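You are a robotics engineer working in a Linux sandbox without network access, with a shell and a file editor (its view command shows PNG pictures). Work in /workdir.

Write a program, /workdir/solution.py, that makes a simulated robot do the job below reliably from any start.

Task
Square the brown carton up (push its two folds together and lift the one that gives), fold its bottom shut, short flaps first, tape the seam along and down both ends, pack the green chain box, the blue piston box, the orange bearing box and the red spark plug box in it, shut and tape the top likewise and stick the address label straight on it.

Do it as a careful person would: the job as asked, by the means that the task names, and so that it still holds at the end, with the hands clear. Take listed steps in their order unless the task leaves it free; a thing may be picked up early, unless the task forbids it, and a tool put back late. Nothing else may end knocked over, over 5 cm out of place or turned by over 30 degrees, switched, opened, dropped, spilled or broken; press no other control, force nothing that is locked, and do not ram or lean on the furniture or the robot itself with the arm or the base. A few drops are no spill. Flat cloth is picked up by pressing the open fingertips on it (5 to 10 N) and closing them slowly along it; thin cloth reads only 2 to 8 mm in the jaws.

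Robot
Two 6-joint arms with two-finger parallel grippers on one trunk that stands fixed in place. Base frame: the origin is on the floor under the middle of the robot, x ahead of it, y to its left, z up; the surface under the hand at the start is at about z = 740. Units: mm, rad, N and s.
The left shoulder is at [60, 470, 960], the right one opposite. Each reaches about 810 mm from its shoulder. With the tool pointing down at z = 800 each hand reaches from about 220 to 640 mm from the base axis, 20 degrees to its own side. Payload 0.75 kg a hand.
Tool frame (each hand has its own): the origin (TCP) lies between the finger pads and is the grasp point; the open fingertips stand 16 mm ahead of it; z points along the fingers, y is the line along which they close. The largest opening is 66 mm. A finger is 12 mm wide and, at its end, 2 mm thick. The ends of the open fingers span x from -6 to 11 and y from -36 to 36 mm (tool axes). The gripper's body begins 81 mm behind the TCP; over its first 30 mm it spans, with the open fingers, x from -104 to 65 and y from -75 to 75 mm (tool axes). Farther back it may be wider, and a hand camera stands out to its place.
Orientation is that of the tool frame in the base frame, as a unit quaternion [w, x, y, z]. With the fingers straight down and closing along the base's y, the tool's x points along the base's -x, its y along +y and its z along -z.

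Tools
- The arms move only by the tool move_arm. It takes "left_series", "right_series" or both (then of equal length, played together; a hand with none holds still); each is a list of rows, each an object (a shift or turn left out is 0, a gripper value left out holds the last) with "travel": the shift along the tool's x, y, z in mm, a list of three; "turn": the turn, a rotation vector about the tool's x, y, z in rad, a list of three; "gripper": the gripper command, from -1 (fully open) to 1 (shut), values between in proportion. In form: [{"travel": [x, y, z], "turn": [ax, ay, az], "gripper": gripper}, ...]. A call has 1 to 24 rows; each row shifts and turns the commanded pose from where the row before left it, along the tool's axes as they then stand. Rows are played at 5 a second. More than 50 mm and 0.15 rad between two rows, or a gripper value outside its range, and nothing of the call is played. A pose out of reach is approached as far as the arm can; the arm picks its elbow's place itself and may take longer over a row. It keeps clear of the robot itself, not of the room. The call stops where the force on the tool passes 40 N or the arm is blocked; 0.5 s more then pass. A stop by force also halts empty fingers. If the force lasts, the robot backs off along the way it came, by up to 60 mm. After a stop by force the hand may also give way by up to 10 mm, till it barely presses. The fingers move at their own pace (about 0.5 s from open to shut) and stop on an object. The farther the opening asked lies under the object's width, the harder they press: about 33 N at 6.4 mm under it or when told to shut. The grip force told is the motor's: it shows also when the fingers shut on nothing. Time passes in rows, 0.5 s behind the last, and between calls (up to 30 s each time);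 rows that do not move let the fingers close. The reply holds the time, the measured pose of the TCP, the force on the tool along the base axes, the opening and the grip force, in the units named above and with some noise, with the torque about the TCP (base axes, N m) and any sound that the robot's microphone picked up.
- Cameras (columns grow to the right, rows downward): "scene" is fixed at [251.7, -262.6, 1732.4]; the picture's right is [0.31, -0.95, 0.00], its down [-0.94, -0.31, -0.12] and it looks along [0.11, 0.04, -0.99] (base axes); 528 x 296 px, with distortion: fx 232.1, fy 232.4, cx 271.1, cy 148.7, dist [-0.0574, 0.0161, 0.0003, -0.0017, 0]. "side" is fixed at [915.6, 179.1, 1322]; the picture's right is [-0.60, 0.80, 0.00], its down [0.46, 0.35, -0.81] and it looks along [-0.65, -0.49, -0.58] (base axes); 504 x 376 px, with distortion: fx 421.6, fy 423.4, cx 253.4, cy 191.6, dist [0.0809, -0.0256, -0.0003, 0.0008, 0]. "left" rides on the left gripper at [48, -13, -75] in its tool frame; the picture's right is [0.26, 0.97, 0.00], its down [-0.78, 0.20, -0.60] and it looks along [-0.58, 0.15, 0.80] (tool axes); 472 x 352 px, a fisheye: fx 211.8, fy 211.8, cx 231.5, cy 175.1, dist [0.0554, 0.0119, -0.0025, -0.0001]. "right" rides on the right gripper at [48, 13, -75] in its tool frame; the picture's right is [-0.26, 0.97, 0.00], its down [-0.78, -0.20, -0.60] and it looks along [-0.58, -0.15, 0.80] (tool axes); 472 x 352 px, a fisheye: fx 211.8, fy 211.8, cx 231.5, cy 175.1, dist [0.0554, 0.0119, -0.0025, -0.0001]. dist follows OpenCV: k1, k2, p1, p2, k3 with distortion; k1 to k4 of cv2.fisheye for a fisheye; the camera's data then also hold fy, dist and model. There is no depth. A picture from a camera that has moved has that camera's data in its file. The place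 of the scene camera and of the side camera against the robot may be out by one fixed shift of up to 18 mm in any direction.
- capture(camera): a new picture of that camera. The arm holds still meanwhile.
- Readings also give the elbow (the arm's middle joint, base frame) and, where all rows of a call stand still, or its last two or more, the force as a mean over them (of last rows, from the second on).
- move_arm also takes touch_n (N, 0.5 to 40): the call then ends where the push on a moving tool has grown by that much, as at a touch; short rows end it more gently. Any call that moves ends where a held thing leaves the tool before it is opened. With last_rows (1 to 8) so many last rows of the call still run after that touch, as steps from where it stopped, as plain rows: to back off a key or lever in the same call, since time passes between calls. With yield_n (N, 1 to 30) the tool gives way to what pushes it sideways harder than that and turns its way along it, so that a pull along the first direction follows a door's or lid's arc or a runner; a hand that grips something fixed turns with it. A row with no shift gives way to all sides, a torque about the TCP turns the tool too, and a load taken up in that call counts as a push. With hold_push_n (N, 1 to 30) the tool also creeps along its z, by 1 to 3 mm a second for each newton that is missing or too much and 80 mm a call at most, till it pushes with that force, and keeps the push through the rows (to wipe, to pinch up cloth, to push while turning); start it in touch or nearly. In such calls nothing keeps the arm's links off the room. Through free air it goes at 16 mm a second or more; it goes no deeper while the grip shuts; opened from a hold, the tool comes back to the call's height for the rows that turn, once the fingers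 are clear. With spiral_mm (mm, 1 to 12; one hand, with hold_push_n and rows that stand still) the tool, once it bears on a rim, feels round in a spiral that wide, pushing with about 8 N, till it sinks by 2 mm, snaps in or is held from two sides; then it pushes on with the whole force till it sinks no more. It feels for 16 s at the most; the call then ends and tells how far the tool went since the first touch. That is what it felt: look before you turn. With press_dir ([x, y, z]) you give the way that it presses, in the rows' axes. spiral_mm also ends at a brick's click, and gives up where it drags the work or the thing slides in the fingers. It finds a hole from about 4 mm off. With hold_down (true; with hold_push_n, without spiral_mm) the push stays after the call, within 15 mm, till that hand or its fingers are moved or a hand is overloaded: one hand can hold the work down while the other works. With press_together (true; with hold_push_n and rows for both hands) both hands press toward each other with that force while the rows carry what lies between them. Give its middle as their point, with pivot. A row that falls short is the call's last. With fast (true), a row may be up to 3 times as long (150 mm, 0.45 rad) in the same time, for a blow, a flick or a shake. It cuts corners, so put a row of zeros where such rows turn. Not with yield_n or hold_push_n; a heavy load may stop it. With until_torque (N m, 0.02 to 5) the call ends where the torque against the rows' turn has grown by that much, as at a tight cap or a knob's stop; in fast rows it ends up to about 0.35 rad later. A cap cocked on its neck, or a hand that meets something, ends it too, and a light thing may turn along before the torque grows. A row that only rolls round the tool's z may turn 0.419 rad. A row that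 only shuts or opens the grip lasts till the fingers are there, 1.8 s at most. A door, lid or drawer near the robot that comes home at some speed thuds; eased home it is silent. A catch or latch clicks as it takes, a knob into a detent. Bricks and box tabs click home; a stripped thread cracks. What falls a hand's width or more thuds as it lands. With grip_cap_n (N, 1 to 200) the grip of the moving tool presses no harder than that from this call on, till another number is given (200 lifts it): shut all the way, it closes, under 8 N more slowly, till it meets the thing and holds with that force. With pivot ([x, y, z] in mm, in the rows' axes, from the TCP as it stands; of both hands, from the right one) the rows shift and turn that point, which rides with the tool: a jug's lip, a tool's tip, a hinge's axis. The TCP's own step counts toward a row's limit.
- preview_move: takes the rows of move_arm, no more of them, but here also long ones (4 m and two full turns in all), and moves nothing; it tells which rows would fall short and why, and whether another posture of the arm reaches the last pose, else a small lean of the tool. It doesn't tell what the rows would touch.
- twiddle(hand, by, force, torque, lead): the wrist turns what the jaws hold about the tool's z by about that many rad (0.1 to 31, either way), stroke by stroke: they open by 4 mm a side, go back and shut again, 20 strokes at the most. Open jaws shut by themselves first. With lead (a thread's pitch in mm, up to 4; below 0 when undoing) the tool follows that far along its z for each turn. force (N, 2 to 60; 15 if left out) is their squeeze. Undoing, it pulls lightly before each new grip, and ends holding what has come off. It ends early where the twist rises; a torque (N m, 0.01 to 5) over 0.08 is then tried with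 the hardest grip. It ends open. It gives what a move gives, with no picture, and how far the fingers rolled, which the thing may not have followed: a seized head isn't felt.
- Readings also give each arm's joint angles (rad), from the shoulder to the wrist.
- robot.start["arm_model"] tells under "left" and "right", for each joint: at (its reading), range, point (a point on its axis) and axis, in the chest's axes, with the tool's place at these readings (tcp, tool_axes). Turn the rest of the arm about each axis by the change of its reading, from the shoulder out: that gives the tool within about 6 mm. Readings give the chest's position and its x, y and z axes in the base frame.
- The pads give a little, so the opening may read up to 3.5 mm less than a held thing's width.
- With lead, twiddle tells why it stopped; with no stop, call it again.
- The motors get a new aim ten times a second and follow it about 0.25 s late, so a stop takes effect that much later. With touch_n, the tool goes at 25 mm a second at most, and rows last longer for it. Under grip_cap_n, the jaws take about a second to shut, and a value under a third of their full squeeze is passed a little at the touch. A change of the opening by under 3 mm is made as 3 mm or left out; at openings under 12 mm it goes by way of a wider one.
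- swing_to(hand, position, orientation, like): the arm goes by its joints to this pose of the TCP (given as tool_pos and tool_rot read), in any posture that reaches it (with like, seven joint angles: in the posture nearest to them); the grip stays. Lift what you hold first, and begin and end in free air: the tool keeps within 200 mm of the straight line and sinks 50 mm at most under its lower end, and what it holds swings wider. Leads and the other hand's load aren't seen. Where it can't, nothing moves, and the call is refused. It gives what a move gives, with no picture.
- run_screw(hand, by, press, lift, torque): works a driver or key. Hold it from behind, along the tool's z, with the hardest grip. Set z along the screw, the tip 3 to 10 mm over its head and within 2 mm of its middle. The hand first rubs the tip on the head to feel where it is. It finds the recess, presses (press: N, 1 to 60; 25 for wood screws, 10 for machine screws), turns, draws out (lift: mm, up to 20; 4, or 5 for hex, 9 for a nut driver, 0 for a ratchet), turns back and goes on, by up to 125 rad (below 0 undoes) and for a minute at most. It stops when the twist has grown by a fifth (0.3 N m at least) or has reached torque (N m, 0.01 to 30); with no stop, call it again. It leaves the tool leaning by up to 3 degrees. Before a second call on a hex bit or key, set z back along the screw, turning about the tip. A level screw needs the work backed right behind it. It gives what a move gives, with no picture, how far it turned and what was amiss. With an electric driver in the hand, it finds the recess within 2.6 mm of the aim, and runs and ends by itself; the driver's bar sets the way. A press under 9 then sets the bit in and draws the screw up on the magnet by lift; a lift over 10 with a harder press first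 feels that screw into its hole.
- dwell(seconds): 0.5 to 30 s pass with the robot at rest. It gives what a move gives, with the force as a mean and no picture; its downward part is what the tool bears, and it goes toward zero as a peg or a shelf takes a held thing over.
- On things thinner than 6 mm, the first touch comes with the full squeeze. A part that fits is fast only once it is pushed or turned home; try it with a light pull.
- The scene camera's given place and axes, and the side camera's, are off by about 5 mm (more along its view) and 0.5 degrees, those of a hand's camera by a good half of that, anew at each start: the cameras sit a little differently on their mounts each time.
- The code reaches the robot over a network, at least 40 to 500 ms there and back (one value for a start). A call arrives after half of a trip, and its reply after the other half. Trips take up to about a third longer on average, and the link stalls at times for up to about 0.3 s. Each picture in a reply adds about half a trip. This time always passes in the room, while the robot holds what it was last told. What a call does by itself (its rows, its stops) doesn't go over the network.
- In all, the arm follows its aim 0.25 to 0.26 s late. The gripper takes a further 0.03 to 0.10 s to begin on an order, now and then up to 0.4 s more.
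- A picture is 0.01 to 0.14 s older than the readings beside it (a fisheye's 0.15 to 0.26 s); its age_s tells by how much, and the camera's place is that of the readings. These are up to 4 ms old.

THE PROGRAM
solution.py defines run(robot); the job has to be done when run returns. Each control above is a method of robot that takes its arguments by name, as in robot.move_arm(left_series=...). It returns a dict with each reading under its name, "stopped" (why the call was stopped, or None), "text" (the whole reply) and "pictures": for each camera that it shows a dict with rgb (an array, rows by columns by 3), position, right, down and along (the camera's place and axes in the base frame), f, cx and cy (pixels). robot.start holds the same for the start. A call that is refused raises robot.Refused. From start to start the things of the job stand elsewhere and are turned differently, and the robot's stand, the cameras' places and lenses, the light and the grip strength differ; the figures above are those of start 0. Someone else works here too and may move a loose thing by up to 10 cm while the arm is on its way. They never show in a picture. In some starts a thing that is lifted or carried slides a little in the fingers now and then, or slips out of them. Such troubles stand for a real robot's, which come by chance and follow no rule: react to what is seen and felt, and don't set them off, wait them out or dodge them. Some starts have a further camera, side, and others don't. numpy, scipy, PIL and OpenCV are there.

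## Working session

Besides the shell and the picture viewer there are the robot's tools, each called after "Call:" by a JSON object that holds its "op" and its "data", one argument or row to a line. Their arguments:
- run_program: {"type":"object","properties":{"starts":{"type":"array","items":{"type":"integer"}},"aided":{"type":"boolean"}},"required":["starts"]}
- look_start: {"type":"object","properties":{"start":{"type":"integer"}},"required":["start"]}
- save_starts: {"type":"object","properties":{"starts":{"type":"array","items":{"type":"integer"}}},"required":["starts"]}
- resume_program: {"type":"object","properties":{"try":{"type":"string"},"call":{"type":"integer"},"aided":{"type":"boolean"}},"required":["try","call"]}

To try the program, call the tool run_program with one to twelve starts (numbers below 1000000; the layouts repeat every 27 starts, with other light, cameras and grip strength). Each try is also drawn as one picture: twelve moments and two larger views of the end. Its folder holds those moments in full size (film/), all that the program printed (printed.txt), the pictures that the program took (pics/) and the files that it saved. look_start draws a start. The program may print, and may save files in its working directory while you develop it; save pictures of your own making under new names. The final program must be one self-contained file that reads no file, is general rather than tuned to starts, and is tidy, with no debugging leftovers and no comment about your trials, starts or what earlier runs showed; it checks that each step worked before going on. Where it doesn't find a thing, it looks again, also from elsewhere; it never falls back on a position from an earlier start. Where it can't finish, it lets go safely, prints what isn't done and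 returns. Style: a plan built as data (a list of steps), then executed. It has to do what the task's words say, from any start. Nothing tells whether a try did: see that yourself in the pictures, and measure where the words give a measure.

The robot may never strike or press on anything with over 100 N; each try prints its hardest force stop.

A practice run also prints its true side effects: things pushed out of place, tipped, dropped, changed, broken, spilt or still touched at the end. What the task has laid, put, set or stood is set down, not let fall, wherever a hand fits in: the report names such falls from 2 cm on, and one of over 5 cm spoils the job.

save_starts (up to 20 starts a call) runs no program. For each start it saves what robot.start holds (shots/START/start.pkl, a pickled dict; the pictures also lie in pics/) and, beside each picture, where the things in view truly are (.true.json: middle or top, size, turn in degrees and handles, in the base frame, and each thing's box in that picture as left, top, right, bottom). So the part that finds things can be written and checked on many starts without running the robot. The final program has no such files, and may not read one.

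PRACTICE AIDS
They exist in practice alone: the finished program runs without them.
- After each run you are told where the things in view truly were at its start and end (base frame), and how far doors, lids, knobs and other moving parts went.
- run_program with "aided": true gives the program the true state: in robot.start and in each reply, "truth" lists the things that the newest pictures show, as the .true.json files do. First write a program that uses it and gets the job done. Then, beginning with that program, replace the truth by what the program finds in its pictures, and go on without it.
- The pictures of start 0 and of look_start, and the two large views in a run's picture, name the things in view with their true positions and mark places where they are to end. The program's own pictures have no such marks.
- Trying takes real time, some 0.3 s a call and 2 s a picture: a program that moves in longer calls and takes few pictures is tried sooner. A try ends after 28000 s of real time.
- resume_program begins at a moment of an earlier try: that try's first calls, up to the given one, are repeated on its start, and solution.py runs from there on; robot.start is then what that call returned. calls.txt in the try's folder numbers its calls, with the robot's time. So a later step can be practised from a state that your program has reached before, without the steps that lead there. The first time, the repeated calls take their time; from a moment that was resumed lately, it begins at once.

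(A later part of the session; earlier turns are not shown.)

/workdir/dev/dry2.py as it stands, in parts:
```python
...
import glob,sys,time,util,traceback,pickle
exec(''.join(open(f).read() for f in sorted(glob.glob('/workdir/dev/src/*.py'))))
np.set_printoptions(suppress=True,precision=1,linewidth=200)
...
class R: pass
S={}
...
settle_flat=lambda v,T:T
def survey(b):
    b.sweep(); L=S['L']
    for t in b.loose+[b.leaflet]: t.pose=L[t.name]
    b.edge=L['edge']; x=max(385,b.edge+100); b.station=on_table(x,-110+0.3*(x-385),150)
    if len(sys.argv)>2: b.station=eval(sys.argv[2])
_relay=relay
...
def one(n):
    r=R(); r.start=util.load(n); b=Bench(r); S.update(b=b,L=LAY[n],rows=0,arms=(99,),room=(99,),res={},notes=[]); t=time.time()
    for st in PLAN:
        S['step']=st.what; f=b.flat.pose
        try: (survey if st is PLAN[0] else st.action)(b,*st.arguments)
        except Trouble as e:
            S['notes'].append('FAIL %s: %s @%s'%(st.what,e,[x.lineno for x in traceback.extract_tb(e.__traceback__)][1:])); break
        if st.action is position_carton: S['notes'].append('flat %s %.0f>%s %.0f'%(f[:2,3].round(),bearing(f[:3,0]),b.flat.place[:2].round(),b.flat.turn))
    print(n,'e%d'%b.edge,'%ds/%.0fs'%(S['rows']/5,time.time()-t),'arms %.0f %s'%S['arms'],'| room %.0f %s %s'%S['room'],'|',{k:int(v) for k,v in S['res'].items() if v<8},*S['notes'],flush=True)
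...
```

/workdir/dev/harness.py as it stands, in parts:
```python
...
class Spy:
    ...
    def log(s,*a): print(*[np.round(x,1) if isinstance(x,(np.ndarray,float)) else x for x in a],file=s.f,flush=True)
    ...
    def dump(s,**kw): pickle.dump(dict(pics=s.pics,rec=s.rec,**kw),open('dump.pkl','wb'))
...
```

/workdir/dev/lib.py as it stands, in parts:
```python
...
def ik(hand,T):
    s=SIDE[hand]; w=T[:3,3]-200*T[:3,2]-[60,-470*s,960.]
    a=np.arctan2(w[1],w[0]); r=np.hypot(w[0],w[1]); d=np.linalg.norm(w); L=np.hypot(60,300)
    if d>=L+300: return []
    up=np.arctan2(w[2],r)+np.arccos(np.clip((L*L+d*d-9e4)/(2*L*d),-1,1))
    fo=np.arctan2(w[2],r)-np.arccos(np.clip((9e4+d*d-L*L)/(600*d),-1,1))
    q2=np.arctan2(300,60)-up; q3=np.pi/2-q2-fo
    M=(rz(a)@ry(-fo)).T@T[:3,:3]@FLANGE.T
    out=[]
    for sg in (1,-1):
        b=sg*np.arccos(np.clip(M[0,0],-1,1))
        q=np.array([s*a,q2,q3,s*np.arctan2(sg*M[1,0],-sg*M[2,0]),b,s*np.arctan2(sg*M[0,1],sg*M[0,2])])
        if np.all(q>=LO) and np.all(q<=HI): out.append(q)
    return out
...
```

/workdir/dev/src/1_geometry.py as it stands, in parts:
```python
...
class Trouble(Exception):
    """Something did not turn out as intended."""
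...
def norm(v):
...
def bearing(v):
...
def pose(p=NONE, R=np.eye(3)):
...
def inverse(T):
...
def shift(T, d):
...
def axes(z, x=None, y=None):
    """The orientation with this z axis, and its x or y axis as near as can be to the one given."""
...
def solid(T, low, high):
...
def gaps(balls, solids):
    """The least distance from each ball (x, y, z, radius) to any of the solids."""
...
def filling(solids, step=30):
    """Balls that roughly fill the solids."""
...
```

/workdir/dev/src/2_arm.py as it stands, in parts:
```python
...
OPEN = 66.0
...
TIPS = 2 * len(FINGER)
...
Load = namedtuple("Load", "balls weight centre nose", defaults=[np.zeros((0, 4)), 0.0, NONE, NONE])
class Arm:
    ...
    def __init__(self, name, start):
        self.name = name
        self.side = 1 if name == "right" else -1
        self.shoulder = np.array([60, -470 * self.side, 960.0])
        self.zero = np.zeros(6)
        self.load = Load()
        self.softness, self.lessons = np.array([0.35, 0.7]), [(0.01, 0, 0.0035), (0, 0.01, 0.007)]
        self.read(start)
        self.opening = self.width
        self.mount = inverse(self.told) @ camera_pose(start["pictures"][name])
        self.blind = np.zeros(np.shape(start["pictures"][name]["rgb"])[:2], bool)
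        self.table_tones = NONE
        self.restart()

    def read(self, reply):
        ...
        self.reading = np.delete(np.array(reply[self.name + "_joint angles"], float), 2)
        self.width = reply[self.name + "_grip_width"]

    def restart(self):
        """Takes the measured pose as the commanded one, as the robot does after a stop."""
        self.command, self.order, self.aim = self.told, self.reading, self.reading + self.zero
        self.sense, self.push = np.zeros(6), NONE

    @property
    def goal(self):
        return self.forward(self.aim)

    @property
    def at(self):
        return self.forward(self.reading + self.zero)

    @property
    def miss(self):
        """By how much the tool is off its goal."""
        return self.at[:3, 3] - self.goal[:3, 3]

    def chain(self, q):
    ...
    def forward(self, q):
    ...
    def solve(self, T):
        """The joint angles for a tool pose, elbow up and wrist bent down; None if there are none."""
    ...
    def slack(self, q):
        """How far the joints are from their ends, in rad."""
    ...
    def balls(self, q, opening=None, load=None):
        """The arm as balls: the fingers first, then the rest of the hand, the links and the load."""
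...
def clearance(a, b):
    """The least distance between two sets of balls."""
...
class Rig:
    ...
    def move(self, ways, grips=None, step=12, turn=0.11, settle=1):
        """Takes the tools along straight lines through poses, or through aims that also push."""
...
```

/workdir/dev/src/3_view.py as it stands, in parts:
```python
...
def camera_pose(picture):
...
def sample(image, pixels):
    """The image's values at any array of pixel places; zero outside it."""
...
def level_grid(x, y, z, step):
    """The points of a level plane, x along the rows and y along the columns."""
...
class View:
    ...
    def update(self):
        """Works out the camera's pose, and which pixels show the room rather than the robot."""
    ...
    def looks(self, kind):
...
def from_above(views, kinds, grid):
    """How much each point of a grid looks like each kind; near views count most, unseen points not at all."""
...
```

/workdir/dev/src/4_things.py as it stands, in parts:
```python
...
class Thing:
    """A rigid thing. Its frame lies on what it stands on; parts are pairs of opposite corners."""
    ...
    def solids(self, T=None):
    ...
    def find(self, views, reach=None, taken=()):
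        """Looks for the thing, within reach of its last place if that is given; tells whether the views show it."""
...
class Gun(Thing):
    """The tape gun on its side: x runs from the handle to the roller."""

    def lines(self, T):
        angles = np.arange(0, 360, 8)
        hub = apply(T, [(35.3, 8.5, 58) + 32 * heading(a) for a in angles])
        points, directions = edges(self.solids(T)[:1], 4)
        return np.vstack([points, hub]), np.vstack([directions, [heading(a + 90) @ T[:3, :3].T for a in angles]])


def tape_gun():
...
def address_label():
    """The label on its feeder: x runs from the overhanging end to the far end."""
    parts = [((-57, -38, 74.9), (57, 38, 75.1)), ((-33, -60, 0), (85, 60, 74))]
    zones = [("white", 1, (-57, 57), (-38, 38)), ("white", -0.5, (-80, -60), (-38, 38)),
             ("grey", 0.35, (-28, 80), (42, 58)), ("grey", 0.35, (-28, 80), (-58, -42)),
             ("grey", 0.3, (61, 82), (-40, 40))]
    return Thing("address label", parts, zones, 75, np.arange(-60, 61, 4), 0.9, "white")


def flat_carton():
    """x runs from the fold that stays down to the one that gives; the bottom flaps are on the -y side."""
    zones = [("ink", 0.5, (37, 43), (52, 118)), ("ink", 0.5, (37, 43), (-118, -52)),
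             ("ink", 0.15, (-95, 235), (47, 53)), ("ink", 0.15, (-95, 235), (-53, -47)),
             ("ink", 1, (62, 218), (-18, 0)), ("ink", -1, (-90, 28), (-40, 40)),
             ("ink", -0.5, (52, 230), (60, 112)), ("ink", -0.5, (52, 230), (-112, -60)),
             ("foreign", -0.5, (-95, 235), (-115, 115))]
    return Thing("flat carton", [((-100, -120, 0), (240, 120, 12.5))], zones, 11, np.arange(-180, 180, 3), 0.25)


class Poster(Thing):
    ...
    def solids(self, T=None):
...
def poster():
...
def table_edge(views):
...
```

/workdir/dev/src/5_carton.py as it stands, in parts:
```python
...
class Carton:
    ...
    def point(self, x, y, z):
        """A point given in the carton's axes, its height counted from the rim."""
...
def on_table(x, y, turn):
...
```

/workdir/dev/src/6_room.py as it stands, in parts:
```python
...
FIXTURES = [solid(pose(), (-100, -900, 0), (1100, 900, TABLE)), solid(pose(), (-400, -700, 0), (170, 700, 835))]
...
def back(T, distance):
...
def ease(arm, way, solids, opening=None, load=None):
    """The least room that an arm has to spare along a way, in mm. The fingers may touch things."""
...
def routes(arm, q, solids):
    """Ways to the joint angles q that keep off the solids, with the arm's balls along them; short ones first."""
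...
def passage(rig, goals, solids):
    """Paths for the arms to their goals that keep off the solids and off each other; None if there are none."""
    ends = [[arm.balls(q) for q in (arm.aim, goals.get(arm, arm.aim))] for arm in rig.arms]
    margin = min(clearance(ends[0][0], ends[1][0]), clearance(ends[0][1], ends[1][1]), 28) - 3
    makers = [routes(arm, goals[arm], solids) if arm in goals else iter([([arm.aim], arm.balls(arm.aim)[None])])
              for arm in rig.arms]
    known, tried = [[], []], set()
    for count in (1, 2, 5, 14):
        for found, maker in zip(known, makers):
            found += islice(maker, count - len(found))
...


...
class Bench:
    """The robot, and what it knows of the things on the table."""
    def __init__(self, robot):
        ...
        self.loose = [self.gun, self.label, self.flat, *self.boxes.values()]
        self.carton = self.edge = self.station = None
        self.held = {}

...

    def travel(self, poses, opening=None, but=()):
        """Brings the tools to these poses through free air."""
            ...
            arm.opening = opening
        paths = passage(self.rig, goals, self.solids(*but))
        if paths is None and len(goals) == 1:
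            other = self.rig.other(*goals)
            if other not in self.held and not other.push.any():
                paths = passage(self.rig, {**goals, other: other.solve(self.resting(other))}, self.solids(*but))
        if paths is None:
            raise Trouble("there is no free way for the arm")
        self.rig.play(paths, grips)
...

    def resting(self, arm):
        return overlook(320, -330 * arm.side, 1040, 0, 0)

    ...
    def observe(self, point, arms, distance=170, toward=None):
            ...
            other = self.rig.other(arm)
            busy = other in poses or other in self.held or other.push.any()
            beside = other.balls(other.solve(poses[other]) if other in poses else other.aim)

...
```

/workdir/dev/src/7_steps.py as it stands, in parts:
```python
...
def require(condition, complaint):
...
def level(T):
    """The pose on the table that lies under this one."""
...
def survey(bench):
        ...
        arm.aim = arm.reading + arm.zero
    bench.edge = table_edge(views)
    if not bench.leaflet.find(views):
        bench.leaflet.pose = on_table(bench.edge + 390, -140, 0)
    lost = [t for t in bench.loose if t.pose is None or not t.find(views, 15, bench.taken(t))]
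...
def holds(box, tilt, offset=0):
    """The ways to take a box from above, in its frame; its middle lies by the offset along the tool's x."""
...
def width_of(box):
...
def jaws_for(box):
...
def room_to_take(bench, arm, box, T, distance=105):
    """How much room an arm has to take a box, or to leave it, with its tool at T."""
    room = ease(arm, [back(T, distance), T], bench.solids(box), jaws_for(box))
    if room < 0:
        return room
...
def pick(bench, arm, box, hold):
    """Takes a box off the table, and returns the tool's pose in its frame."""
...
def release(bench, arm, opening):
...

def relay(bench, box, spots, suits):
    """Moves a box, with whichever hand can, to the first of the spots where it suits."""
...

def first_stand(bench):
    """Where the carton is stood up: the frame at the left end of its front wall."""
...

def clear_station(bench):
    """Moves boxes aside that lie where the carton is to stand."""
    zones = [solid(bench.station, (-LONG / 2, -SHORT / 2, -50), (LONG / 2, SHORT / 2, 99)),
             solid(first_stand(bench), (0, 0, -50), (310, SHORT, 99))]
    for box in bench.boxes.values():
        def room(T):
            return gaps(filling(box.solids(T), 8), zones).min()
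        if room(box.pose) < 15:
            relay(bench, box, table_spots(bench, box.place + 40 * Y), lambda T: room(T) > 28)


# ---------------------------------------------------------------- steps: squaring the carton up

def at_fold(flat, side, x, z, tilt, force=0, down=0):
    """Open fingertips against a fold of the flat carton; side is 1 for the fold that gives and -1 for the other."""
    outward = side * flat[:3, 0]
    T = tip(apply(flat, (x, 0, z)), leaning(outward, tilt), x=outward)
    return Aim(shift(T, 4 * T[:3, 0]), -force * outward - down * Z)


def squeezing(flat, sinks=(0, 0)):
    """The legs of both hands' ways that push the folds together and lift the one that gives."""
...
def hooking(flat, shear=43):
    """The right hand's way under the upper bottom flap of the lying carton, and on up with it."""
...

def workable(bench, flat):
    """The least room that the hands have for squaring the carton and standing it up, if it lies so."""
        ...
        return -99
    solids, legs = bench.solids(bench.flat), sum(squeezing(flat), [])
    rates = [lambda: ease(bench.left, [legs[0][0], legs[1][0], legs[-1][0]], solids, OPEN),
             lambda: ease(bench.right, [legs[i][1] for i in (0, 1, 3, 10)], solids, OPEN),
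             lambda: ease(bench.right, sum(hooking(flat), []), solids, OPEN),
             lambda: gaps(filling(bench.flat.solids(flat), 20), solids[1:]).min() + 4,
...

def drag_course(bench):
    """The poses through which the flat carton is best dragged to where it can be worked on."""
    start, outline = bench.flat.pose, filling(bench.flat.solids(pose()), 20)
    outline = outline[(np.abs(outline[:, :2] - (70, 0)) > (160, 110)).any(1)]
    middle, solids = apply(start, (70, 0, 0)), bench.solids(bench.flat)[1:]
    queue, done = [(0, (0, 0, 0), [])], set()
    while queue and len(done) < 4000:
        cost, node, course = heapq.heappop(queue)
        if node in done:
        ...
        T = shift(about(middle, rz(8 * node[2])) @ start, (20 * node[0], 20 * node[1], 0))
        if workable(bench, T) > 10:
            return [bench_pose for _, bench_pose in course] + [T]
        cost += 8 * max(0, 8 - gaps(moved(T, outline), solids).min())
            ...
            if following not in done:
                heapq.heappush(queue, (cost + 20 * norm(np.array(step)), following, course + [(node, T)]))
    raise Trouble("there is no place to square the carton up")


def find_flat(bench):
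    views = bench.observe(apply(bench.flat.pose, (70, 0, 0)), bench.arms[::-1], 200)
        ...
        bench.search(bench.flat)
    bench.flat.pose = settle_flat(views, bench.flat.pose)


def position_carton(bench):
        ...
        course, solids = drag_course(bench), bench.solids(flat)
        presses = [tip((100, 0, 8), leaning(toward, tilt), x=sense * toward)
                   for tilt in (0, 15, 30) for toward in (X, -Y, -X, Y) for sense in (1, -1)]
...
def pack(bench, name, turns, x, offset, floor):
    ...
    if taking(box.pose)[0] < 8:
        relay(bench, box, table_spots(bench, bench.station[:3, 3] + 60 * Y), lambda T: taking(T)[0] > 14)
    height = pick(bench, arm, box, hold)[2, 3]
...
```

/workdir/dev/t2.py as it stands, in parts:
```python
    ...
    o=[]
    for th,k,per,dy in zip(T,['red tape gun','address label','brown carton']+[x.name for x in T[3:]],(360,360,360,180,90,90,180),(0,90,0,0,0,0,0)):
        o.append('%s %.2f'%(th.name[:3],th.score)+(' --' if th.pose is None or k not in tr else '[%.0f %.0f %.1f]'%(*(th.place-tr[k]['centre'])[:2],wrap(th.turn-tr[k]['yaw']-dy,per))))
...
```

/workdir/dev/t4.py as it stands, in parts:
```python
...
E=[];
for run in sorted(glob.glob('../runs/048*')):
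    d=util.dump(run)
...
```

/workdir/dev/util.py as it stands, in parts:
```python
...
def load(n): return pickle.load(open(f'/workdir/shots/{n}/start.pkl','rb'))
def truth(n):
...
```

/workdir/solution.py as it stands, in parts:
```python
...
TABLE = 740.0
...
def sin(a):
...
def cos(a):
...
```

```bash
cd /workdir/dev && cat > mklay.py <<'E'
from off import *
import pickle
class SV(View):
    def __init__(s,p):
        s.pose=camera_pose(p); s.eye=s.pose[:3,3]; s.p=p
        logs=np.log(cv2.GaussianBlur(np.asarray(p['rgb'],np.float32),(0,0),0.5)+8)
        s.tones=np.dstack([logs[...,0]-logs[...,1],logs[...,2]-logs[...,1],logs.mean(2)]); s.known={}
        s.free=np.full(logs.shape[:2],255,np.uint8); s.arm=type('A',(),{})()
        t=sample(s.tones,s.project(level_grid((370,560),(-600,300),TABLE,8))).reshape(-1,3); s.arm.table_tones=np.median(t[t[:,0]>.1],0)
    def project(s,P):
        Q=(P-s.eye)@s.pose[:3,:3]; m=Q[...,:2]/Q[...,2:]; r=(m*m).sum(-1,keepdims=True); k=s.p['dist']
        return m*(1+k[0]*r+k[1]*r*r)*[s.p['f'],s.p['fy']]+[s.p['cx'],s.p['cy']]
L={}
for n in range(27):
    v=SV(util.load(n)['pictures']['scene']); tr=util.truth(n); d={}
    for r in glob.glob('../runs/048*'):
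        if int(r.split('start')[1])%27==n:
            for p in util.dump(r)['pics']: tr.update(p['truth'])
    T=lambda t,dy=0:on_table(*t['centre'][:2],t['yaw']+dy)
    for k in BOXES: d[k]=T(tr[k])
    man={6:(432,-205,-100),11:(478,-150,-100),12:(425,-150,-110),21:(440,-150,-90)}
    d['flat carton']=T(tr['brown carton']) if 'brown carton' in tr else on_table(*man[n])
    for th,k,dy in((tape_gun(),'red tape gun',0),(address_label(),'address label',90)):
        if k in tr: d[th.name]=T(tr[k],dy)
        else:
            th.least=-9; th.edged=None
            if k=='red tape gun': th.haunt=((350,560),(-600,-420)); th.turns=np.arange(-20,21,5)
            th.find([v]); d[th.name]=th.pose
    p=poster(); p.least=-9; p.find([v]); d['leaflet']=p.pose
    g=level_grid((150,460),(-300,400),TABLE,3); f=np.percentile(from_above([v],['foreign'],g)['foreign']*0+np.clip(sample(v.looks('foreign'),v.project(g)),0,1),25,axis=1)
    d['edge']=g[np.argmax(np.cumsum(f-.5)),0,0]; L[n]=d
    print(n,d['edge'],*['%s %s %.0f'%(k[:3],d[k][:2,3].round(),bearing(d[k][:3,0])) for k in ('tape gun','address label','leaflet')])
pickle.dump(L,open('lay.pkl','wb'))
E
python3 mklay.py
```

```text
0 177.0 tap [ 434. -552.] 16 add [507.  70.] 5 lea [ 655. -242.] -3
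1 204.0 tap [ 399. -571.] 5 add [504. 108.] 10 lea [ 650. -108.] -3
2 168.0 tap [ 433. -440.] 4 add [481. 237.] -8 lea [570. -60.] 3
3 279.0 tap [ 504. -480.] 24 add [633. 219.] 26 lea [ 745. -185.] -3
4 228.0 tap [ 474. -551.] -1 add [594. 176.] 8 lea [ 632. -192.] 3
5 165.0 tap [ 415. -570.] 10 add [515. 170.] -12 lea [ 655. -255.] 3
6 222.0 tap [ 425. -558.] 10 add [551. 175.] 0 lea [ 662. -208.] 9
7 225.0 tap [ 454. -476.] 16 add [571. 251.] 4 lea [ 710. -190.] -3
8 279.0 tap [ 488. -438.] 10 add [600. 220.] 0 lea [ 725. -138.] 0
9 174.0 tap [ 430. -445.] 10 add [506. 246.] -16 lea [ 645. -132.] -9
10 285.0 tap [ 534. -491.] 11 add [570. 171.] 14 lea [ 738. -275.] 0
11 279.0 tap [ 528. -485.] 20 add [611. 227.] 2 lea [ 740. -250.] 6
12 150.0 tap [ 466. -514.] 3 add [572. 182.] -5 lea [ 692. -152.] 6
13 183.0 tap [ 460. -590.] 0 add [551.  91.] 25 lea [ 615. -225.] 3
14 183.0 tap [ 420. -435.] -5 add [562. 207.] 9 lea [ 602. -120.] 0
15 165.0 tap [ 428. -500.] -5 add [566. 131.] -32 lea [ 545. -190.] 0
16 186.0 tap [ 365. -498.] 15 add [518. 182.] 1 lea [ 608. -105.] -6
17 195.0 tap [ 428. -455.] 10 add [543. 214.] 6 lea [572. -88.] -6
18 177.0 tap [ 442. -585.] 0 add [509. 147.] 7 lea [ 620. -202.] 0
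19 225.0 tap [ 438. -448.] 10 add [550. 220.] 0 lea [ 675. -148.] 0
20 342.0 tap [ 546. -576.] 14 add [654.  87.] 27 lea [ 715. -250.] 12
21 273.0 tap [ 489. -506.] 10 add [600. 170.] 0 lea [ 730. -215.] 0
22 225.0 tap [ 485. -519.] -9 add [604.  87.] -11 lea [ 695. -295.] 0
23 273.0 tap [ 488. -502.] 10 add [600. 170.] 0 lea [ 725. -202.] 0
24 171.0 tap [ 418. -452.] 5 add [529. 187.] 0 lea [ 652. -175.] -3
25 201.0 tap [ 375. -517.] 10 add [546.  88.] -22 lea [ 625. -240.] -12
26 195.0 tap [ 452. -480.] -10 add [537. 254.] -29 lea [ 645. -110.] 12
```

```bash
cd /workdir/dev && export OMP_NUM_THREADS=1 && timeout 550 python3 dry2.py "[19,0,8,20]" 2>&1 | cut -c1-600
```

```text
8 e279 426s/3s arms 5 bend it past square | room -0 square the carton up right | {} flat [455. -80.] -90>[445. -41.] -82 FAIL pack the orange bearing box: there is no place for the orange bearing box @[1652, 41, 1215, 1211]
19 e225 406s/4s arms 5 bend it past square | room 2 square the carton up right | {} flat [405. -80.] -90>[405. -80.] -90 FAIL pack the orange bearing box: there is no place for the orange bearing box @[1652, 41, 1215, 1211]
multiprocessing.pool.RemoteTraceback: 
"""
Traceback (most recent call last):
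  File "/workdir/dev/dry2.py", line 50, in one
    print(n,'e%d'%b.edge,'%ds/%.0fs'%(S['rows']/5,time.time()-t),'arms %.0f %s'%S['arms'],'| room %.0f %s %s'%S['room'],'|',{k:int(v) for k,v in S['res'].items() if v<8},*S['notes'],flush=True)
                                                                 ~~~~~~~~~~~~~~^~~~~~~~~~
TypeError: not enough arguments for format string
"""

The above exception was the direct cause of the following exception:

Traceback (most recent call last):
  File "/workdir/dev/dry2.py", line 53, in <module>
    Pool(2).map(one,eval(sys.argv[1]),1)
    ~~~~~~~~~~~^^^^^^^^^^^^^^^^^^^^^^^^^
TypeError: not enough arguments for format string
```

```bash
cd /workdir/dev && export OMP_NUM_THREADS=1 && sed -i "s/arms=(99,),room=(99,)/arms=(99,''),room=(99,'','')/" dry2.py && cat > t5.py <<'E'
import sys; sys.argv=sys.argv[:1]
exec(open('dry2.py').read().split("if __name__")[0])
one(0); one(20); one(19); b=S['b']; box=b.boxes['orange bearing box']
print(box.place,[(a.name,t,round(room_to_take(b,a,box,box.pose@h))) for t in (0,20,32,42) for a in b.arms[:1] for h in holds(box,t)])
E
python3 t5.py | cut -c1-900
```

```text
0 e177 32s/0s arms 99  | room 10 clear a place to work left | {} FAIL clear a place to work: there is no place for the green chain box @[1242, 41, 1215, 1211]
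20 e342 21s/1s arms 99  | room 99   | {} FAIL clear a place to work: there is no place for the red spark plug box @[1242, 41, 1213, 1211]
19 e225 406s/3s arms 5 bend it past square | room 2 square the carton up right | {} flat [405. -80.] -90>[405. -80.] -90 FAIL pack the orange bearing box: there is no place for the orange bearing box @[1652, 41, 1215, 1211]
[482. 279. 740.] [('left', 0, -7), ('left', 0, -7), ('left', 0, -7), ('left', 0, -7), ('left', 20, -5), ('left', 20, -9), ('left', 20, -10), ('left', 20, -9), ('left', 20, 0), ('left', 20, -9), ('left', 20, 0), ('left', 20, -9), ('left', 32, -5), ('left', 32, -10), ('left', 32, -99), ('left', 32, -99), ('left', 32, -2), ('left', 32, -10), ('left', 32, -2), ('left', 32, -10), ('left', 42, -9), ('left', 42, -11), ('left', 42, -99), ('left', 42, -99), ('left', 42, -3), ('left', 42, -11), ('left', 42, -3), ('left', 42, -11)]
```

```bash
cd /workdir/dev && export OMP_NUM_THREADS=1 && cat > t5.py <<'E'
import sys; sys.argv=sys.argv[:1]
exec(open('dry2.py').read().split("if __name__")[0])
def why(b,box):
  for t in (0,20,32,42):
    for a in b.arms:
      for h in holds(box,t):
        T=box.pose@h; q=a.solve(T)
        if q is None or a.solve(back(T,105)) is None: continue
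        B=a.balls(q,jaws_for(box)); sol=b.solids(box)
        G=np.array([gaps(B,[s]) for s in sol]); G[0,:TIPS]=99
        print(a.name[0],t,round(room_to_take(b,a,box,T)),'fing %.0f'%G[:,:TIPS].min(),np.unravel_index(G[:,:TIPS].argmin(),G[:,:TIPS].shape),'body %.0f'%G[:,TIPS:].min(),np.unravel_index(G[:,TIPS:].argmin(),G[:,TIPS:].shape),'slack %.2f'%a.slack(q))
np.set_printoptions(legacy='1.25')
one(20); why(S['b'],S['b'].boxes['red spark plug box'])
one(19); why(S['b'],S['b'].boxes['orange bearing box'])
E
python3 t5.py | cut -c1-200
```

```text
20 e342 21s/0s arms 99  | room 99   | {} FAIL clear a place to work: there is no place for the red spark plug box @[1242, 41, 1213, 1211]
l 0 54 fing 54 (9, 6) body 65 (9, 4) slack 0.36
l 0 1 fing 52 (9, 17) body 65 (9, 5) slack 0.00
l 20 55 fing 41 (8, 7) body 64 (0, 10) slack 0.37
l 20 11 fing 50 (8, 16) body 69 (8, 0) slack 0.09
r 20 25 fing 48 (9, 19) body 53 (9, 5) slack 0.17
r 20 25 fing 51 (9, 6) body 53 (9, 4) slack 0.17
l 32 5 fing 31 (8, 7) body 48 (0, 10) slack 0.03
l 32 5 fing 41 (8, 16) body 48 (0, 11) slack 0.03
r 32 29 fing 43 (9, 19) body 43 (9, 5) slack 0.19
r 32 29 fing 47 (9, 8) body 35 (7, 11) slack 0.19
l 42 7 fing 24 (8, 7) body 32 (0, 10) slack 0.10
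l 42 7 fing 33 (8, 16) body 24 (0, 11) slack 0.10
r 42 27 fing 40 (9, 19) body 29 (7, 10) slack 0.18
r 42 11 fing 43 (9, 8) body 11 (7, 11) slack 0.18
19 e225 406s/4s arms 5 bend it past square | room 2 square the carton up right | {} flat [405. -80.] -90>[405. -80.] -90 FAIL pack the orange bearing box: there is no place for the orange bearing box 
l 0 -7 fing -16 (6, 17) body -7 (0, 33) slack 0.54
l 0 -7 fing -6 (5, 9) body -7 (0, 27) slack 0.34
l 0 -7 fing -15 (6, 6) body -7 (0, 27) slack 0.54
l 0 -7 fing -4 (5, 18) body -7 (0, 33) slack 0.54
l 20 -5 fing -16 (6, 17) body -5 (5, 10) slack 0.43
l 20 -9 fing -16 (6, 6) body -9 (0, 27) slack 0.43
l 20 -10 fing -14 (6, 9) body -10 (6, 10) slack 0.24
l 20 -9 fing -11 (5, 18) body -9 (0, 27) slack 0.33
l 20 0 fing -4 (6, 0) body -0 (0, 25) slack 0.58
l 20 -9 fing -7 (6, 15) body -9 (0, 33) slack 0.58
l 20 0 fing 20 (5, 18) body -0 (0, 33) slack 0.30
l 20 -9 fing 9 (5, 9) body -9 (0, 27) slack 0.30
l 32 -5 fing -22 (6, 19) body -5 (5, 10) slack 0.32
l 32 -10 fing -17 (6, 8) body -10 (0, 33) slack 0.32
l 32 -2 fing -3 (6, 0) body -2 (0, 25) slack 0.55
l 32 -10 fing -4 (6, 13) body -10 (0, 33) slack 0.55
l 32 -2 fing 31 (5, 16) body -2 (0, 31) slack 0.19
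l 32 -10 fing 20 (5, 7) body -10 (0, 27) slack 0.19
l 42 -9 fing -22 (6, 19) body -9 (5, 6) slack 0.22
l 42 -11 fing -22 (6, 8) body -11 (0, 33) slack 0.22
l 42 -3 fing -2 (6, 0) body -3 (0, 25) slack 0.51
l 42 -11 fing -4 (6, 11) body -11 (0, 33) slack 0.51
l 42 -3 fing 22 (9, 9) body -3 (0, 31) slack 0.34
l 42 -11 fing 29 (5, 7) body -11 (0, 27) slack 0.34
```

```bash
cd /workdir/dev && export OMP_NUM_THREADS=1 && python3 - <<'E'
p='src/7_steps.py'; s=open(p).read()
s=s.replace('''    room = ease(arm, [back(T, distance), T], bench.solids(box), jaws_for(box))
''','''    room = ease(arm, [back(T, distance), T], bench.solids(box), jaws_for(box), Load())
''')
a=s.index('def relay('); b=s.index('def first_stand')
s=s[:a]+'''def relay(bench, box, near, suits):
    """Moves a box, with whichever hand can, to the spot nearest to a point where it suits."""
    def plan(takes):
        takes = [(arm, hold) for arm, hold in takes if box in bench.held.values()
                 or room_to_take(bench, arm, box, box.pose @ hold) > 4]
        spots = bench.spots[gaps(np.pad(bench.spots + 15 * Z, ((0, 0), (0, 1))), bench.solids(box)[1:])
                            > box.parts[0][1][0] + 18]
        for spot in spots[np.argsort(norm(spots - near))]:
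            for (arm, hold), swing in product(takes, (0, -30, 30, -70, 70)):
                lean = bearing(-hold[:3, 2] if hold[2, 2] > -0.99 else hold[:3, 0])
                place = on_table(*spot[:2], bearing(arm.shoulder - spot) + swing - lean)
                if room_to_take(bench, arm, box, place @ hold, 70) > 10 and suits(place):
                    return arm, hold, place
        raise Trouble("there is no place for the " + box.name)

    options = [(arm, hold) for tilt in (0, 20, 32, 42) for arm in bench.arms for hold in holds(box, tilt)]
    arm = plan(options)[0]
    hold = pick(bench, arm, box, lambda: plan([option for option in options if option[0] is arm])[1])
    place = plan([(arm, hold)])[2]
    bench.travel({arm: shift(place @ hold, 45 * Z)})
    bench.move({arm: place @ hold}, step=9)
    require(abs(arm.width - width_of(box)) < 5, "the %s slipped out of the hand" % box.name)
    box.pose = level(arm.at @ inverse(hold))
    release(bench, arm, jaws_for(box))
    bench.move({arm: back(arm.goal, 70)}, step=18, settle=0)


'''+s[b:]
s=s.replace("relay(bench, box, table_spots(bench, box.place + 40 * Y),","relay(bench, box, box.place + 40 * Y,")
s=s.replace("relay(bench, box, table_spots(bench, bench.station[:3, 3] + 60 * Y),","relay(bench, box, bench.station[:3, 3] + 60 * Y,")
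s=s.replace('''    bench.edge = table_edge(views)
''','''    bench.edge = table_edge(views)
    bench.spots = table_spots(views, bench.edge)
''')
s=s.replace('''    bench.flat.pose = settle_flat(views, bench.flat.pose)
''','')
open(p,'w').write(s)
p='src/4_things.py'; s=open(p).read()
s=s.replace('''

BOXES =''','''

def table_spots(views, edge):
    """Places where a box may be put down, if nothing of the job lies there; trays stand to the left."""
    grid = level_grid((max(edge + 40, 230), 620), (-340, 360), TABLE, 5)
    foreign = cv2.blur(from_above(views, ["foreign"], grid)["foreign"], (23, 23))
    return grid[::4, ::4][((grid[..., 1] < 190) | (foreign < 0.12))[::4, ::4]]


BOXES =''')
s=s.replace('''    return Thing("flat carton", [((-100, -120, 0), (240, 120, 12.5))], zones, 11, np.arange(-180, 180, 3), 0.25)''','''    parts = [((-100, -120, 0), (240, 120, 11))]
    return Thing("flat carton", parts, zones, 11, np.arange(-180, 180, 3), 0.25, "shade")''')
open(p,'w').write(s)
p='src/6_room.py'; s=open(p).read()
s=s.replace("self.carton = self.edge = self.station = None","self.carton = self.edge = self.spots = self.station = None")
open(p,'w').write(s)
p='dry2.py'; s=open(p).read()
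s=s.replace("    if len(sys.argv)>2","    g=level_grid((max(b.edge+40,230),620),(-340,360),TABLE,20); b.spots=g[g[...,1]<max(190,b.label.place[1]+70)]\n    if len(sys.argv)>2")
open(p,'w').write(s)
E
timeout 550 python3 dry2.py "[19,0,8,20]" 2>&1 | cut -c1-600
```

```text
19 e225 425s/5s arms -45 pack the orange bearing box | room 2 square the carton up right | {} flat [405. -80.] -90>[405. -80.] -90 pack:o>[385 -60] FAIL pack the orange bearing box: there is no free way for the arm @[1663, 1048]
8 e279 487s/6s arms -56 pack the blue piston box | room -0 square the carton up right | {} flat [455. -80.] -90>[445. -41.] -82 pack:o>[379 -40] pack:b>[379 -60] FAIL pack the blue piston box: there is no free way for the arm @[1663, 1048]
0 e177 95s/12s arms 11 clear a place to work | room 10 clear a place to work left | {} clea:g>[250  20] clea:b>[530 -40] clea:o>[410  20] FAIL bring the flat carton within reach: there is no place to square the carton up @[1337, 1321]
20 e342 43s/5s arms 77 bring the flat carton within reach | room 60 clear a place to work left | {} clea:r>[382  60] FAIL bring the flat carton within reach: there is no place to square the carton up @[1337, 1321]
```

```bash
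cd /workdir/dev && export OMP_NUM_THREADS=1 && python3 - <<'E'
p='src/6_room.py'; s=open(p).read()
s=s.replace('''    margin = min(clearance(ends[0][0], ends[1][0]), clearance(ends[0][1], ends[1][1]), 28) - 3
''','''    margin = min(clearance(ends[0][0], ends[1][0]), max(clearance(ends[0][1], ends[1][1]), 8), 28) - 3
''')
s=s.replace('''        paths = passage(self.rig, goals, self.solids(*but))
        if paths is None and len(goals) == 1:
            other = self.rig.other(*goals)
            if other not in self.held and not other.push.any():
                paths = passage(self.rig, {**goals, other: other.solve(self.resting(other))}, self.solids(*but))
        if paths is None:
''','''        for arm, other in (self.arms, self.arms[::-1]):
            if other not in goals and other not in self.busy and clearance(
                    arm.balls(goals[arm]), other.balls(other.aim)) < 60:
                goals[other] = other.solve(self.resting(other))
        paths = passage(self.rig, goals, self.solids())
        if paths is None:
''')
s=s.replace("def travel(self, poses, opening=None, but=()):","def travel(self, poses, opening=None):")
s=s.replace('''    def resting(self, arm):''','''    @property
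    def busy(self):
        """The arms that hold something, or press on something."""
        return [arm for arm in self.arms if arm in self.held or arm.push.any()]

    def resting(self, arm):''')
s=s.replace("busy = other in poses or other in self.held or other.push.any()","busy = other in poses or other in self.busy")
open(p,'w').write(s)
E
cat > t5.py <<'E'
import sys; sys.argv=sys.argv[:1]
exec(open('dry2.py').read().split("if __name__")[0])
r=R(); r.start=util.load(0); b=Bench(r)
for yaw in (-45,-60,-75,-90,-105):
    print('yaw',yaw,'y=0..-240')
    for x in range(340,561,40):
        o=[]
        for y in range(0,-241,-40):
            F=on_table(x,y,yaw); legs=sum(squeezing(F),[])
            v=[ease(b.left,[legs[0][0],legs[1][0],legs[-1][0]],FIXTURES,OPEN),ease(b.right,[legs[i][1] for i in (0,1,3,10)],FIXTURES,OPEN),ease(b.right,sum(hooking(F),[]),FIXTURES,OPEN)]
            o.append('%3d/%3d/%3d'%tuple(v))
        print(x,' | '.join(o))
E
python3 t5.py
```

```text
yaw -45 y=0..-240
340 -99/  7/-99 | -99/ 14/-99 | -99/ 21/-99 | -22/ 29/-99 | -22/ 36/-99 | -22/ 43/-99 | -99/ 51/-99
380 -99/-99/-99 | -99/  7/-99 | -99/ 14/-99 |  17/ 21/-99 |  17/ 29/-99 |  17/ 36/-99 | -99/ 41/-99
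420 -99/-99/-99 | -99/-99/-99 | -99/-99/-99 |  20/-99/-99 |  20/  7/-99 |   4/ 12/-99 | -99/ 13/-99
460 -99/-99/-99 | -99/-99/-99 | -99/-99/-99 |  16/-99/-99 |  20/-99/-99 | -99/-99/-99 | -99/-99/-99
500 -99/-99/-99 | -99/-99/-99 | -99/-99/-99 |   8/-99/-99 |   2/-99/-99 | -99/-99/-99 | -99/-99/-99
540 -99/-99/-99 | -99/-99/-99 | -99/-99/-99 |   6/-99/-99 | -99/-99/-99 | -99/-99/-99 | -99/-99/-99
yaw -60 y=0..-240
340 -99/ 20/  7 | -99/ 26/  7 | -99/ 31/  7 | -99/ 36/-99 | -99/ 41/-99 |   5/ 46/-99 |   7/ 52/-99
380 -99/ 11/ 12 | -99/ 17/ 12 | -99/ 22/ 12 | -99/ 27/-99 | -99/ 32/-99 | -99/ 37/-99 | -99/ 43/-99
420 -99/  2/-99 | -99/  8/ 15 | -99/ 13/-99 | -99/ 18/-99 | -99/ 23/-99 | -99/ 28/-99 | -99/ 34/-99
460 -99/ -6/-99 | -99/  0/-99 | -99/  4/-99 | -99/  9/-99 | -99/ 14/-99 | -99/ 19/-99 | -99/ 25/-99
500 -99/-99/-99 | -99/-99/-99 | -99/-99/-99 |   4/-99/-99 |   5/-99/-99 | -99/-99/-99 | -99/-99/-99
540  20/-99/-99 |  20/-99/-99 |  16/-99/-99 |  11/-99/-99 | -99/-99/-99 | -99/-99/-99 | -99/-99/-99
yaw -75 y=0..-240
340 -99/ 43/  7 | -99/ 45/  7 | -99/ 48/  7 | -99/ 51/  7 | -99/ 53/  7 |   6/ 56/-99 |   8/ 59/-99
380 -99/ 33/  7 | -99/ 35/  7 | -99/ 38/  7 | -99/ 41/  7 |  19/ 43/  7 |  15/ 46/-99 | -99/ 49/-99
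420  20/ 22/  8 |  20/ 25/  8 |  20/ 28/  8 |  20/ 31/  8 |  20/ 33/  8 |   8/ 36/  8 | -99/ 39/-99
460  20/ 12/-99 |  20/ 15/ 20 |  20/ 18/ 37 |  20/ 20/ 36 |  17/ 23/ 25 | -99/ 26/-99 | -99/ 29/-99
500  20/  2/-99 |  20/  5/-99 |  20/  8/ 11 |  20/ 10/ 27 | -99/ 13/ 16 | -99/ 16/-99 | -99/ 19/-99
540  20/-99/-99 |  20/ -4/-99 |  20/ -1/-99 | -99/  0/-99 | -99/  3/  8 | -99/  6/-99 | -99/  8/-99
yaw -90 y=0..-240
340  20/ 52/  7 |  20/ 54/  7 |  20/ 57/  7 |  20/ 62/  7 |  20/ 63/  7 |  20/ 63/  7 | -99/ 63/  7
380  20/ 61/  7 |  20/ 61/  7 |  20/ 61/  7 |  20/ 61/  7 |  20/ 61/  7 |  10/ 61/  7 | -99/ 61/  7
420  20/ 51/  7 |  20/ 51/  7 |  20/ 51/  7 |  20/ 51/  7 |  18/ 51/  7 | -99/ 51/  7 | -99/ 51/  7
460  20/ 41/ 11 |  20/ 41/ 11 |  20/ 41/ 11 |  20/ 41/ 11 | -99/ 41/ 11 | -99/ 41/ 11 | -99/ 41/ 11
500  20/ 30/-99 |  20/ 30/ 12 |  19/ 30/ 32 | -99/ 30/ 44 | -99/ 30/ 44 | -99/ 30/ 44 | -99/ 30/ 41
540  20/ 20/-99 |  13/ 20/-99 | -99/ 20/  2 | -99/ 20/ 20 | -99/ 20/ 35 | -99/ 20/ 46 | -99/ 20/ 34
yaw -105 y=0..-240
340  20/ 17/  7 |  20/ 21/  7 |  20/ 21/  7 |  20/ 21/  7 |  20/ 21/  7 |   0/ 21/  7 | -99/ 21/  7
380  20/ 27/  7 |  20/ 29/  7 |  20/ 34/  7 |  20/ 39/  7 |  10/ 46/  7 | -99/ 53/  7 | -99/ 60/  7
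420  20/ 37/  7 |  20/ 39/  7 |  17/ 43/  7 |  14/ 48/  7 | -99/ 54/  7 | -99/ 61/  7 | -99/ 63/  7
460  12/ 49/  7 |  10/ 50/  7 |   7/ 53/  7 | -99/ 57/  7 | -99/ 63/  7 | -99/ 62/  7 | -99/ 60/  7
500   2/ 61/  4 |   0/ 62/ 23 | -99/ 60/ 23 | -99/ 58/ 23 | -99/ 55/ 23 | -99/ 52/ 23 | -99/ 49/ 23
540 -99/ 56/-99 | -99/ 53/-99 | -99/ 50/ 20 | -99/ 48/ 39 | -99/ 45/ 55 | -99/ 42/ 60 | -99/ 39/ 60
```

```bash
cd /workdir/dev && export OMP_NUM_THREADS=1 && python3 - <<'E'
p='src/7_steps.py'; s=open(p).read()
a=s.index('def clear_station'); b=s.index('# ---------------------------------------------------------------- steps: squaring')
s=s[:a]+'''def clear_station(bench):
    """Moves boxes aside that lie where the carton is to be squared up or to stand."""
    zones = [solid(bench.station, (-LONG / 2, -SHORT / 2, -50), (LONG / 2, SHORT / 2, 99)),
             solid(first_stand(bench), (0, 0, -50), (310, SHORT, 99))]

    def room(box, T):
        return gaps(filling(box.solids(T), 8), zones).min()
    boxes = list(bench.boxes.values())
    course = (drag_course(bench, [box for box in boxes if room(box, box.pose) < 15], 1200)
              or drag_course(bench, boxes))
    require(course, "there is no place to square the carton up")
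    in_way = [box for box in boxes if room(box, box.pose) < 15 or workable(
        bench, course[-1], [other for other in boxes if other is not box]) < 8]
    zones += [bench.flat.solids(T)[0] for T in course] + [solid(course[-1], (-225, -45, -50), (-100, 45, 99))]
    for box in sorted(in_way, key=lambda box: -box.place[1]):
        relay(bench, box, box.place + 40 * Y, lambda T: room(box, T) > 25)


'''+s[b:]
s=s.replace('def workable(bench, flat):','def workable(bench, flat, but=()):')
s=s.replace('solids, legs = bench.solids(bench.flat), sum','solids, legs = bench.solids(bench.flat, *but), sum')
s=s.replace('sum(hooking(flat), []), solids, OPEN),','sum(hooking(flat), []), solids, OPEN) + 4,')
s=s.replace('def drag_course(bench):','def drag_course(bench, but=(), patience=4000):')
s=s.replace('to where it can be worked on."""','to where it can be worked on, if any."""')
s=s.replace('bench.solids(bench.flat)[1:]\n    queue','bench.solids(bench.flat, *but)[1:]\n    queue')
s=s.replace('len(done) < 4000','len(done) < patience').replace('if workable(bench, T) > 10:','if workable(bench, T, but) > 10:')
s=s.replace('return [bench_pose for _, bench_pose in course] + [T]','return course + [T]').replace('course + [(node, T)]','course + [T]')
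s=s.replace('''    raise Trouble("there is no place to square the carton up")


def find_flat''','''    return []


def find_flat''')
s=s.replace('''        presses = [tip''','''        require(course, "there is no place to square the carton up")
        presses = [tip''')
s=s.replace('''    queue, done = [(0, (0, 0, 0), [])], set()''','''    queue, done = [(0, (0, 0, 0), 0, [])], set()''')
s=s.replace("cost, node, course = heapq","cost, node, _, course = heapq").replace("following, course + [T]))","following, len(done), course + [T]))")
s=s.replace("                heapq.heappush(queue, (cost + 20 * norm(np.array(step)), following, len(done), course + [T]))","                entry = cost + 20 * norm(np.array(step)), following, len(done), course + [T]\n                heapq.heappush(queue, entry)")
open(p,'w').write(s)
E
timeout 570 python3 dry2.py "[19,0,8,20,4,13]" 2>&1 | cut -c1-600
```

```text
19 e225 427s/4s arms 5 bend it past square | room 2 square the carton up right | {} flat [405. -80.] -90>[405. -80.] -90 pack:o>[385 -60] FAIL pack the orange bearing box: there is no free way for the arm @[1677, 1048]
8 e279 484s/4s arms 5 bend it past square | room 8 stand it on its top flaps right | {} flat [455. -80.] -90>[435. -60.] -90 pack:o>[379 -40] pack:b>[379 -60] FAIL pack the blue piston box: there is no free way for the arm @[1677, 1048]
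20 e342 21s/1s arms 99  | room 99   | {} FAIL clear a place to work: there is no place for the red spark plug box @[1259, 42, 1228, 1225]
0 e177 531s/9s arms 5 bend it past square | room 3 turn the carton upright left | {} clea:o>[410  20] clea:g>[250  60] clea:b>[530 -40] flat [ 280. -274.] -72>[ 319. -231.] -88 pack:o>[390 -40] FAIL pack the blue piston box: there is no free way for the arm @[1670, 42, 1231, 1048]
13 e183 750s/4s arms 5 bend it past square | room 8 stand it on its top flaps right | {} clea:b>[470  20] flat [ 347. -207.] -85>[ 347. -207.] -85 pack:o>[390 -60] pack:b>[390 -60] FAIL stick the address label on: there is no room or reach to take the label @[1706, 926]
4 e228 39s/16s arms 99  | room 56 clear a place to work left | {} clea:g>[408 240] FAIL clear a place to work: there is no place for the blue piston box @[1259, 42, 1228, 1225]
```

```bash
cd /workdir/dev && export OMP_NUM_THREADS=1 && python3 - <<'E'
p='dry2.py'; s=open(p).read()
s=s.replace("exec(''.join(open(f).read() for f in sorted(glob.glob('/workdir/dev/src/*.py'))))","for f in sorted(glob.glob('/workdir/dev/src/*.py')): exec(compile(open(f).read(),f,'exec'))")
s=s.replace("[x.lineno for x in traceback.extract_tb(e.__traceback__)][1:]","[x.line[:60] for x in traceback.extract_tb(e.__traceback__)][1:-1]")
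open(p,'w').write(s)
E
cat > t5.py <<'E'
import sys; sys.argv=sys.argv[:1]
exec(open('dry2.py').read().split("if __name__")[0])
_p=passage
def passage(rig,goals,solids):
    r=_p(rig,goals,solids)
    if r is None:
        for a,q in goals.items():
            print(a.name,a.aim.round(2).tolist(),q.round(2).tolist(),a.goal[:3,3],a.forward(q)[:3,3],len(list(islice(routes(a,q,solids),3))),gaps(a.balls(a.aim),solids).min(),gaps(a.balls(q),solids).min(), clearance(a.balls(q),rig.other(a).balls(rig.other(a).aim)),rig.other(a).goal[:3,3])
    return r
for n in (19,8,0,13): one(n)
b=S['b']; label=b.label; carton=b.carton
for sense in (1,-1):
    T=label.pose@pose((-52, 0, 77), axes(X * cos(30) - Z * sin(30), y=sense * Z))
    Ls=[pose(carton.point(50, 0, z), axes(-carton.along * cos(20) - Z * sin(20), y=sense * Z)) for z in (80,12)]
    print([(ease(b.left,P,b.solids(label,carton),24),b.left.solve(P)) for P in [back(T,90),T]+Ls])
E
python3 t5.py | cut -c1-500
```

```text
right [0.89, 0.79, 1.15, 0.0, 1.2, 0.34] [0.69, 0.05, 1.9, 0.0, 1.19, 1.21] [396.1 -53.2 821. ] [ 334. -245.  946.] 0 20.073231718787014 40.60632371541951 434.69429976988624 [ 320.  330. 1040.]
19 e225 427s/3s arms 5 bend it past square | room 2 square the carton up right | {} flat [405. -80.] -90>[405. -80.] -90 pack:o>[385 -60] FAIL pack the orange bearing box: there is no free way for the arm @['bench.travel({arm: above})']
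right [0.9, 0.7, 1.28, 0.0, 1.16, -0.69] [0.56, 0.1, 1.79, 0.0, 1.25, -2.06] [379.1 -66.  832. ] [ 377.3 -270.   957. ] 0 7.477309390335041 64.54934754658885 460.29630501285817 [ 320.  330. 1040.]
8 e279 484s/3s arms 5 bend it past square | room 8 stand it on its top flaps right | {} flat [455. -80.] -90>[435. -60.] -90 pack:o>[379 -40] pack:b>[379 -60] FAIL pack the blue piston box: there is no free way for the arm @['bench.travel({arm: above})']
right [0.74, 0.88, 0.97, 0.0, 0.94, -0.0] [0.99, 0.63, 1.5, -0.29, 0.74, 0.79] [522.2 -47.2 832.1] [384.9 -42.1 818. ] 0 22.480335295573255 -5.044579684133543 292.9310579156204 [ 320.  330. 1040.]
0 e177 531s/8s arms 5 bend it past square | room 3 turn the carton upright left | {} clea:o>[410  20] clea:g>[250  60] clea:b>[530 -40] flat [ 280. -274.] -72>[ 319. -231.] -88 pack:o>[390 -40] FAIL pack the blue piston box: there is no free way for the arm @['relay(bench, box, bench.station[:3, 3] + 60 * Y, lambda T: t', '', 'bench.travel({arm: shift(place @ hold, 45 * Z)})']
13 e183 750s/4s arms 5 bend it past square | room 8 stand it on its top flaps right | {} clea:b>[470  20] flat [ 347. -207.] -85>[ 347. -207.] -85 pack:o>[390 -60] pack:b>[390 -60] FAIL stick the address label on: there is no room or reach to take the label @['sense = best((1, -1), room, what="take the label")']
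[(np.float64(41.30924767957406), array([ 1.2,  0.9,  1.1, -1.1,  1.4,  0.4])), (np.float64(26.397616409519166), array([ 1. ,  1. ,  1. , -1.1,  1.2,  0.4])), (np.float64(77.60706395577171), array([ 1.3,  0.7,  1.5, -1.7,  0.7,  0.5])), (np.float64(44.406578407447455), array([ 1.3,  0.8,  1.5, -1.9,  0.8,  0.7]))]
[(np.float64(41.30924767957406), array([ 1.2,  0.9,  1.1, -1.1,  1.4, -2.8])), (np.float64(26.397616409519166), array([ 1. ,  1. ,  1. , -1.1,  1.2, -2.8])), (np.float64(66.81102959276129), array([ 1.3,  0.7,  1.5, -1.7,  0.7, -2.6])), (np.float64(46.418854139673755), array([ 1.3,  0.8,  1.5, -1.9,  0.8, -2.4]))]
```

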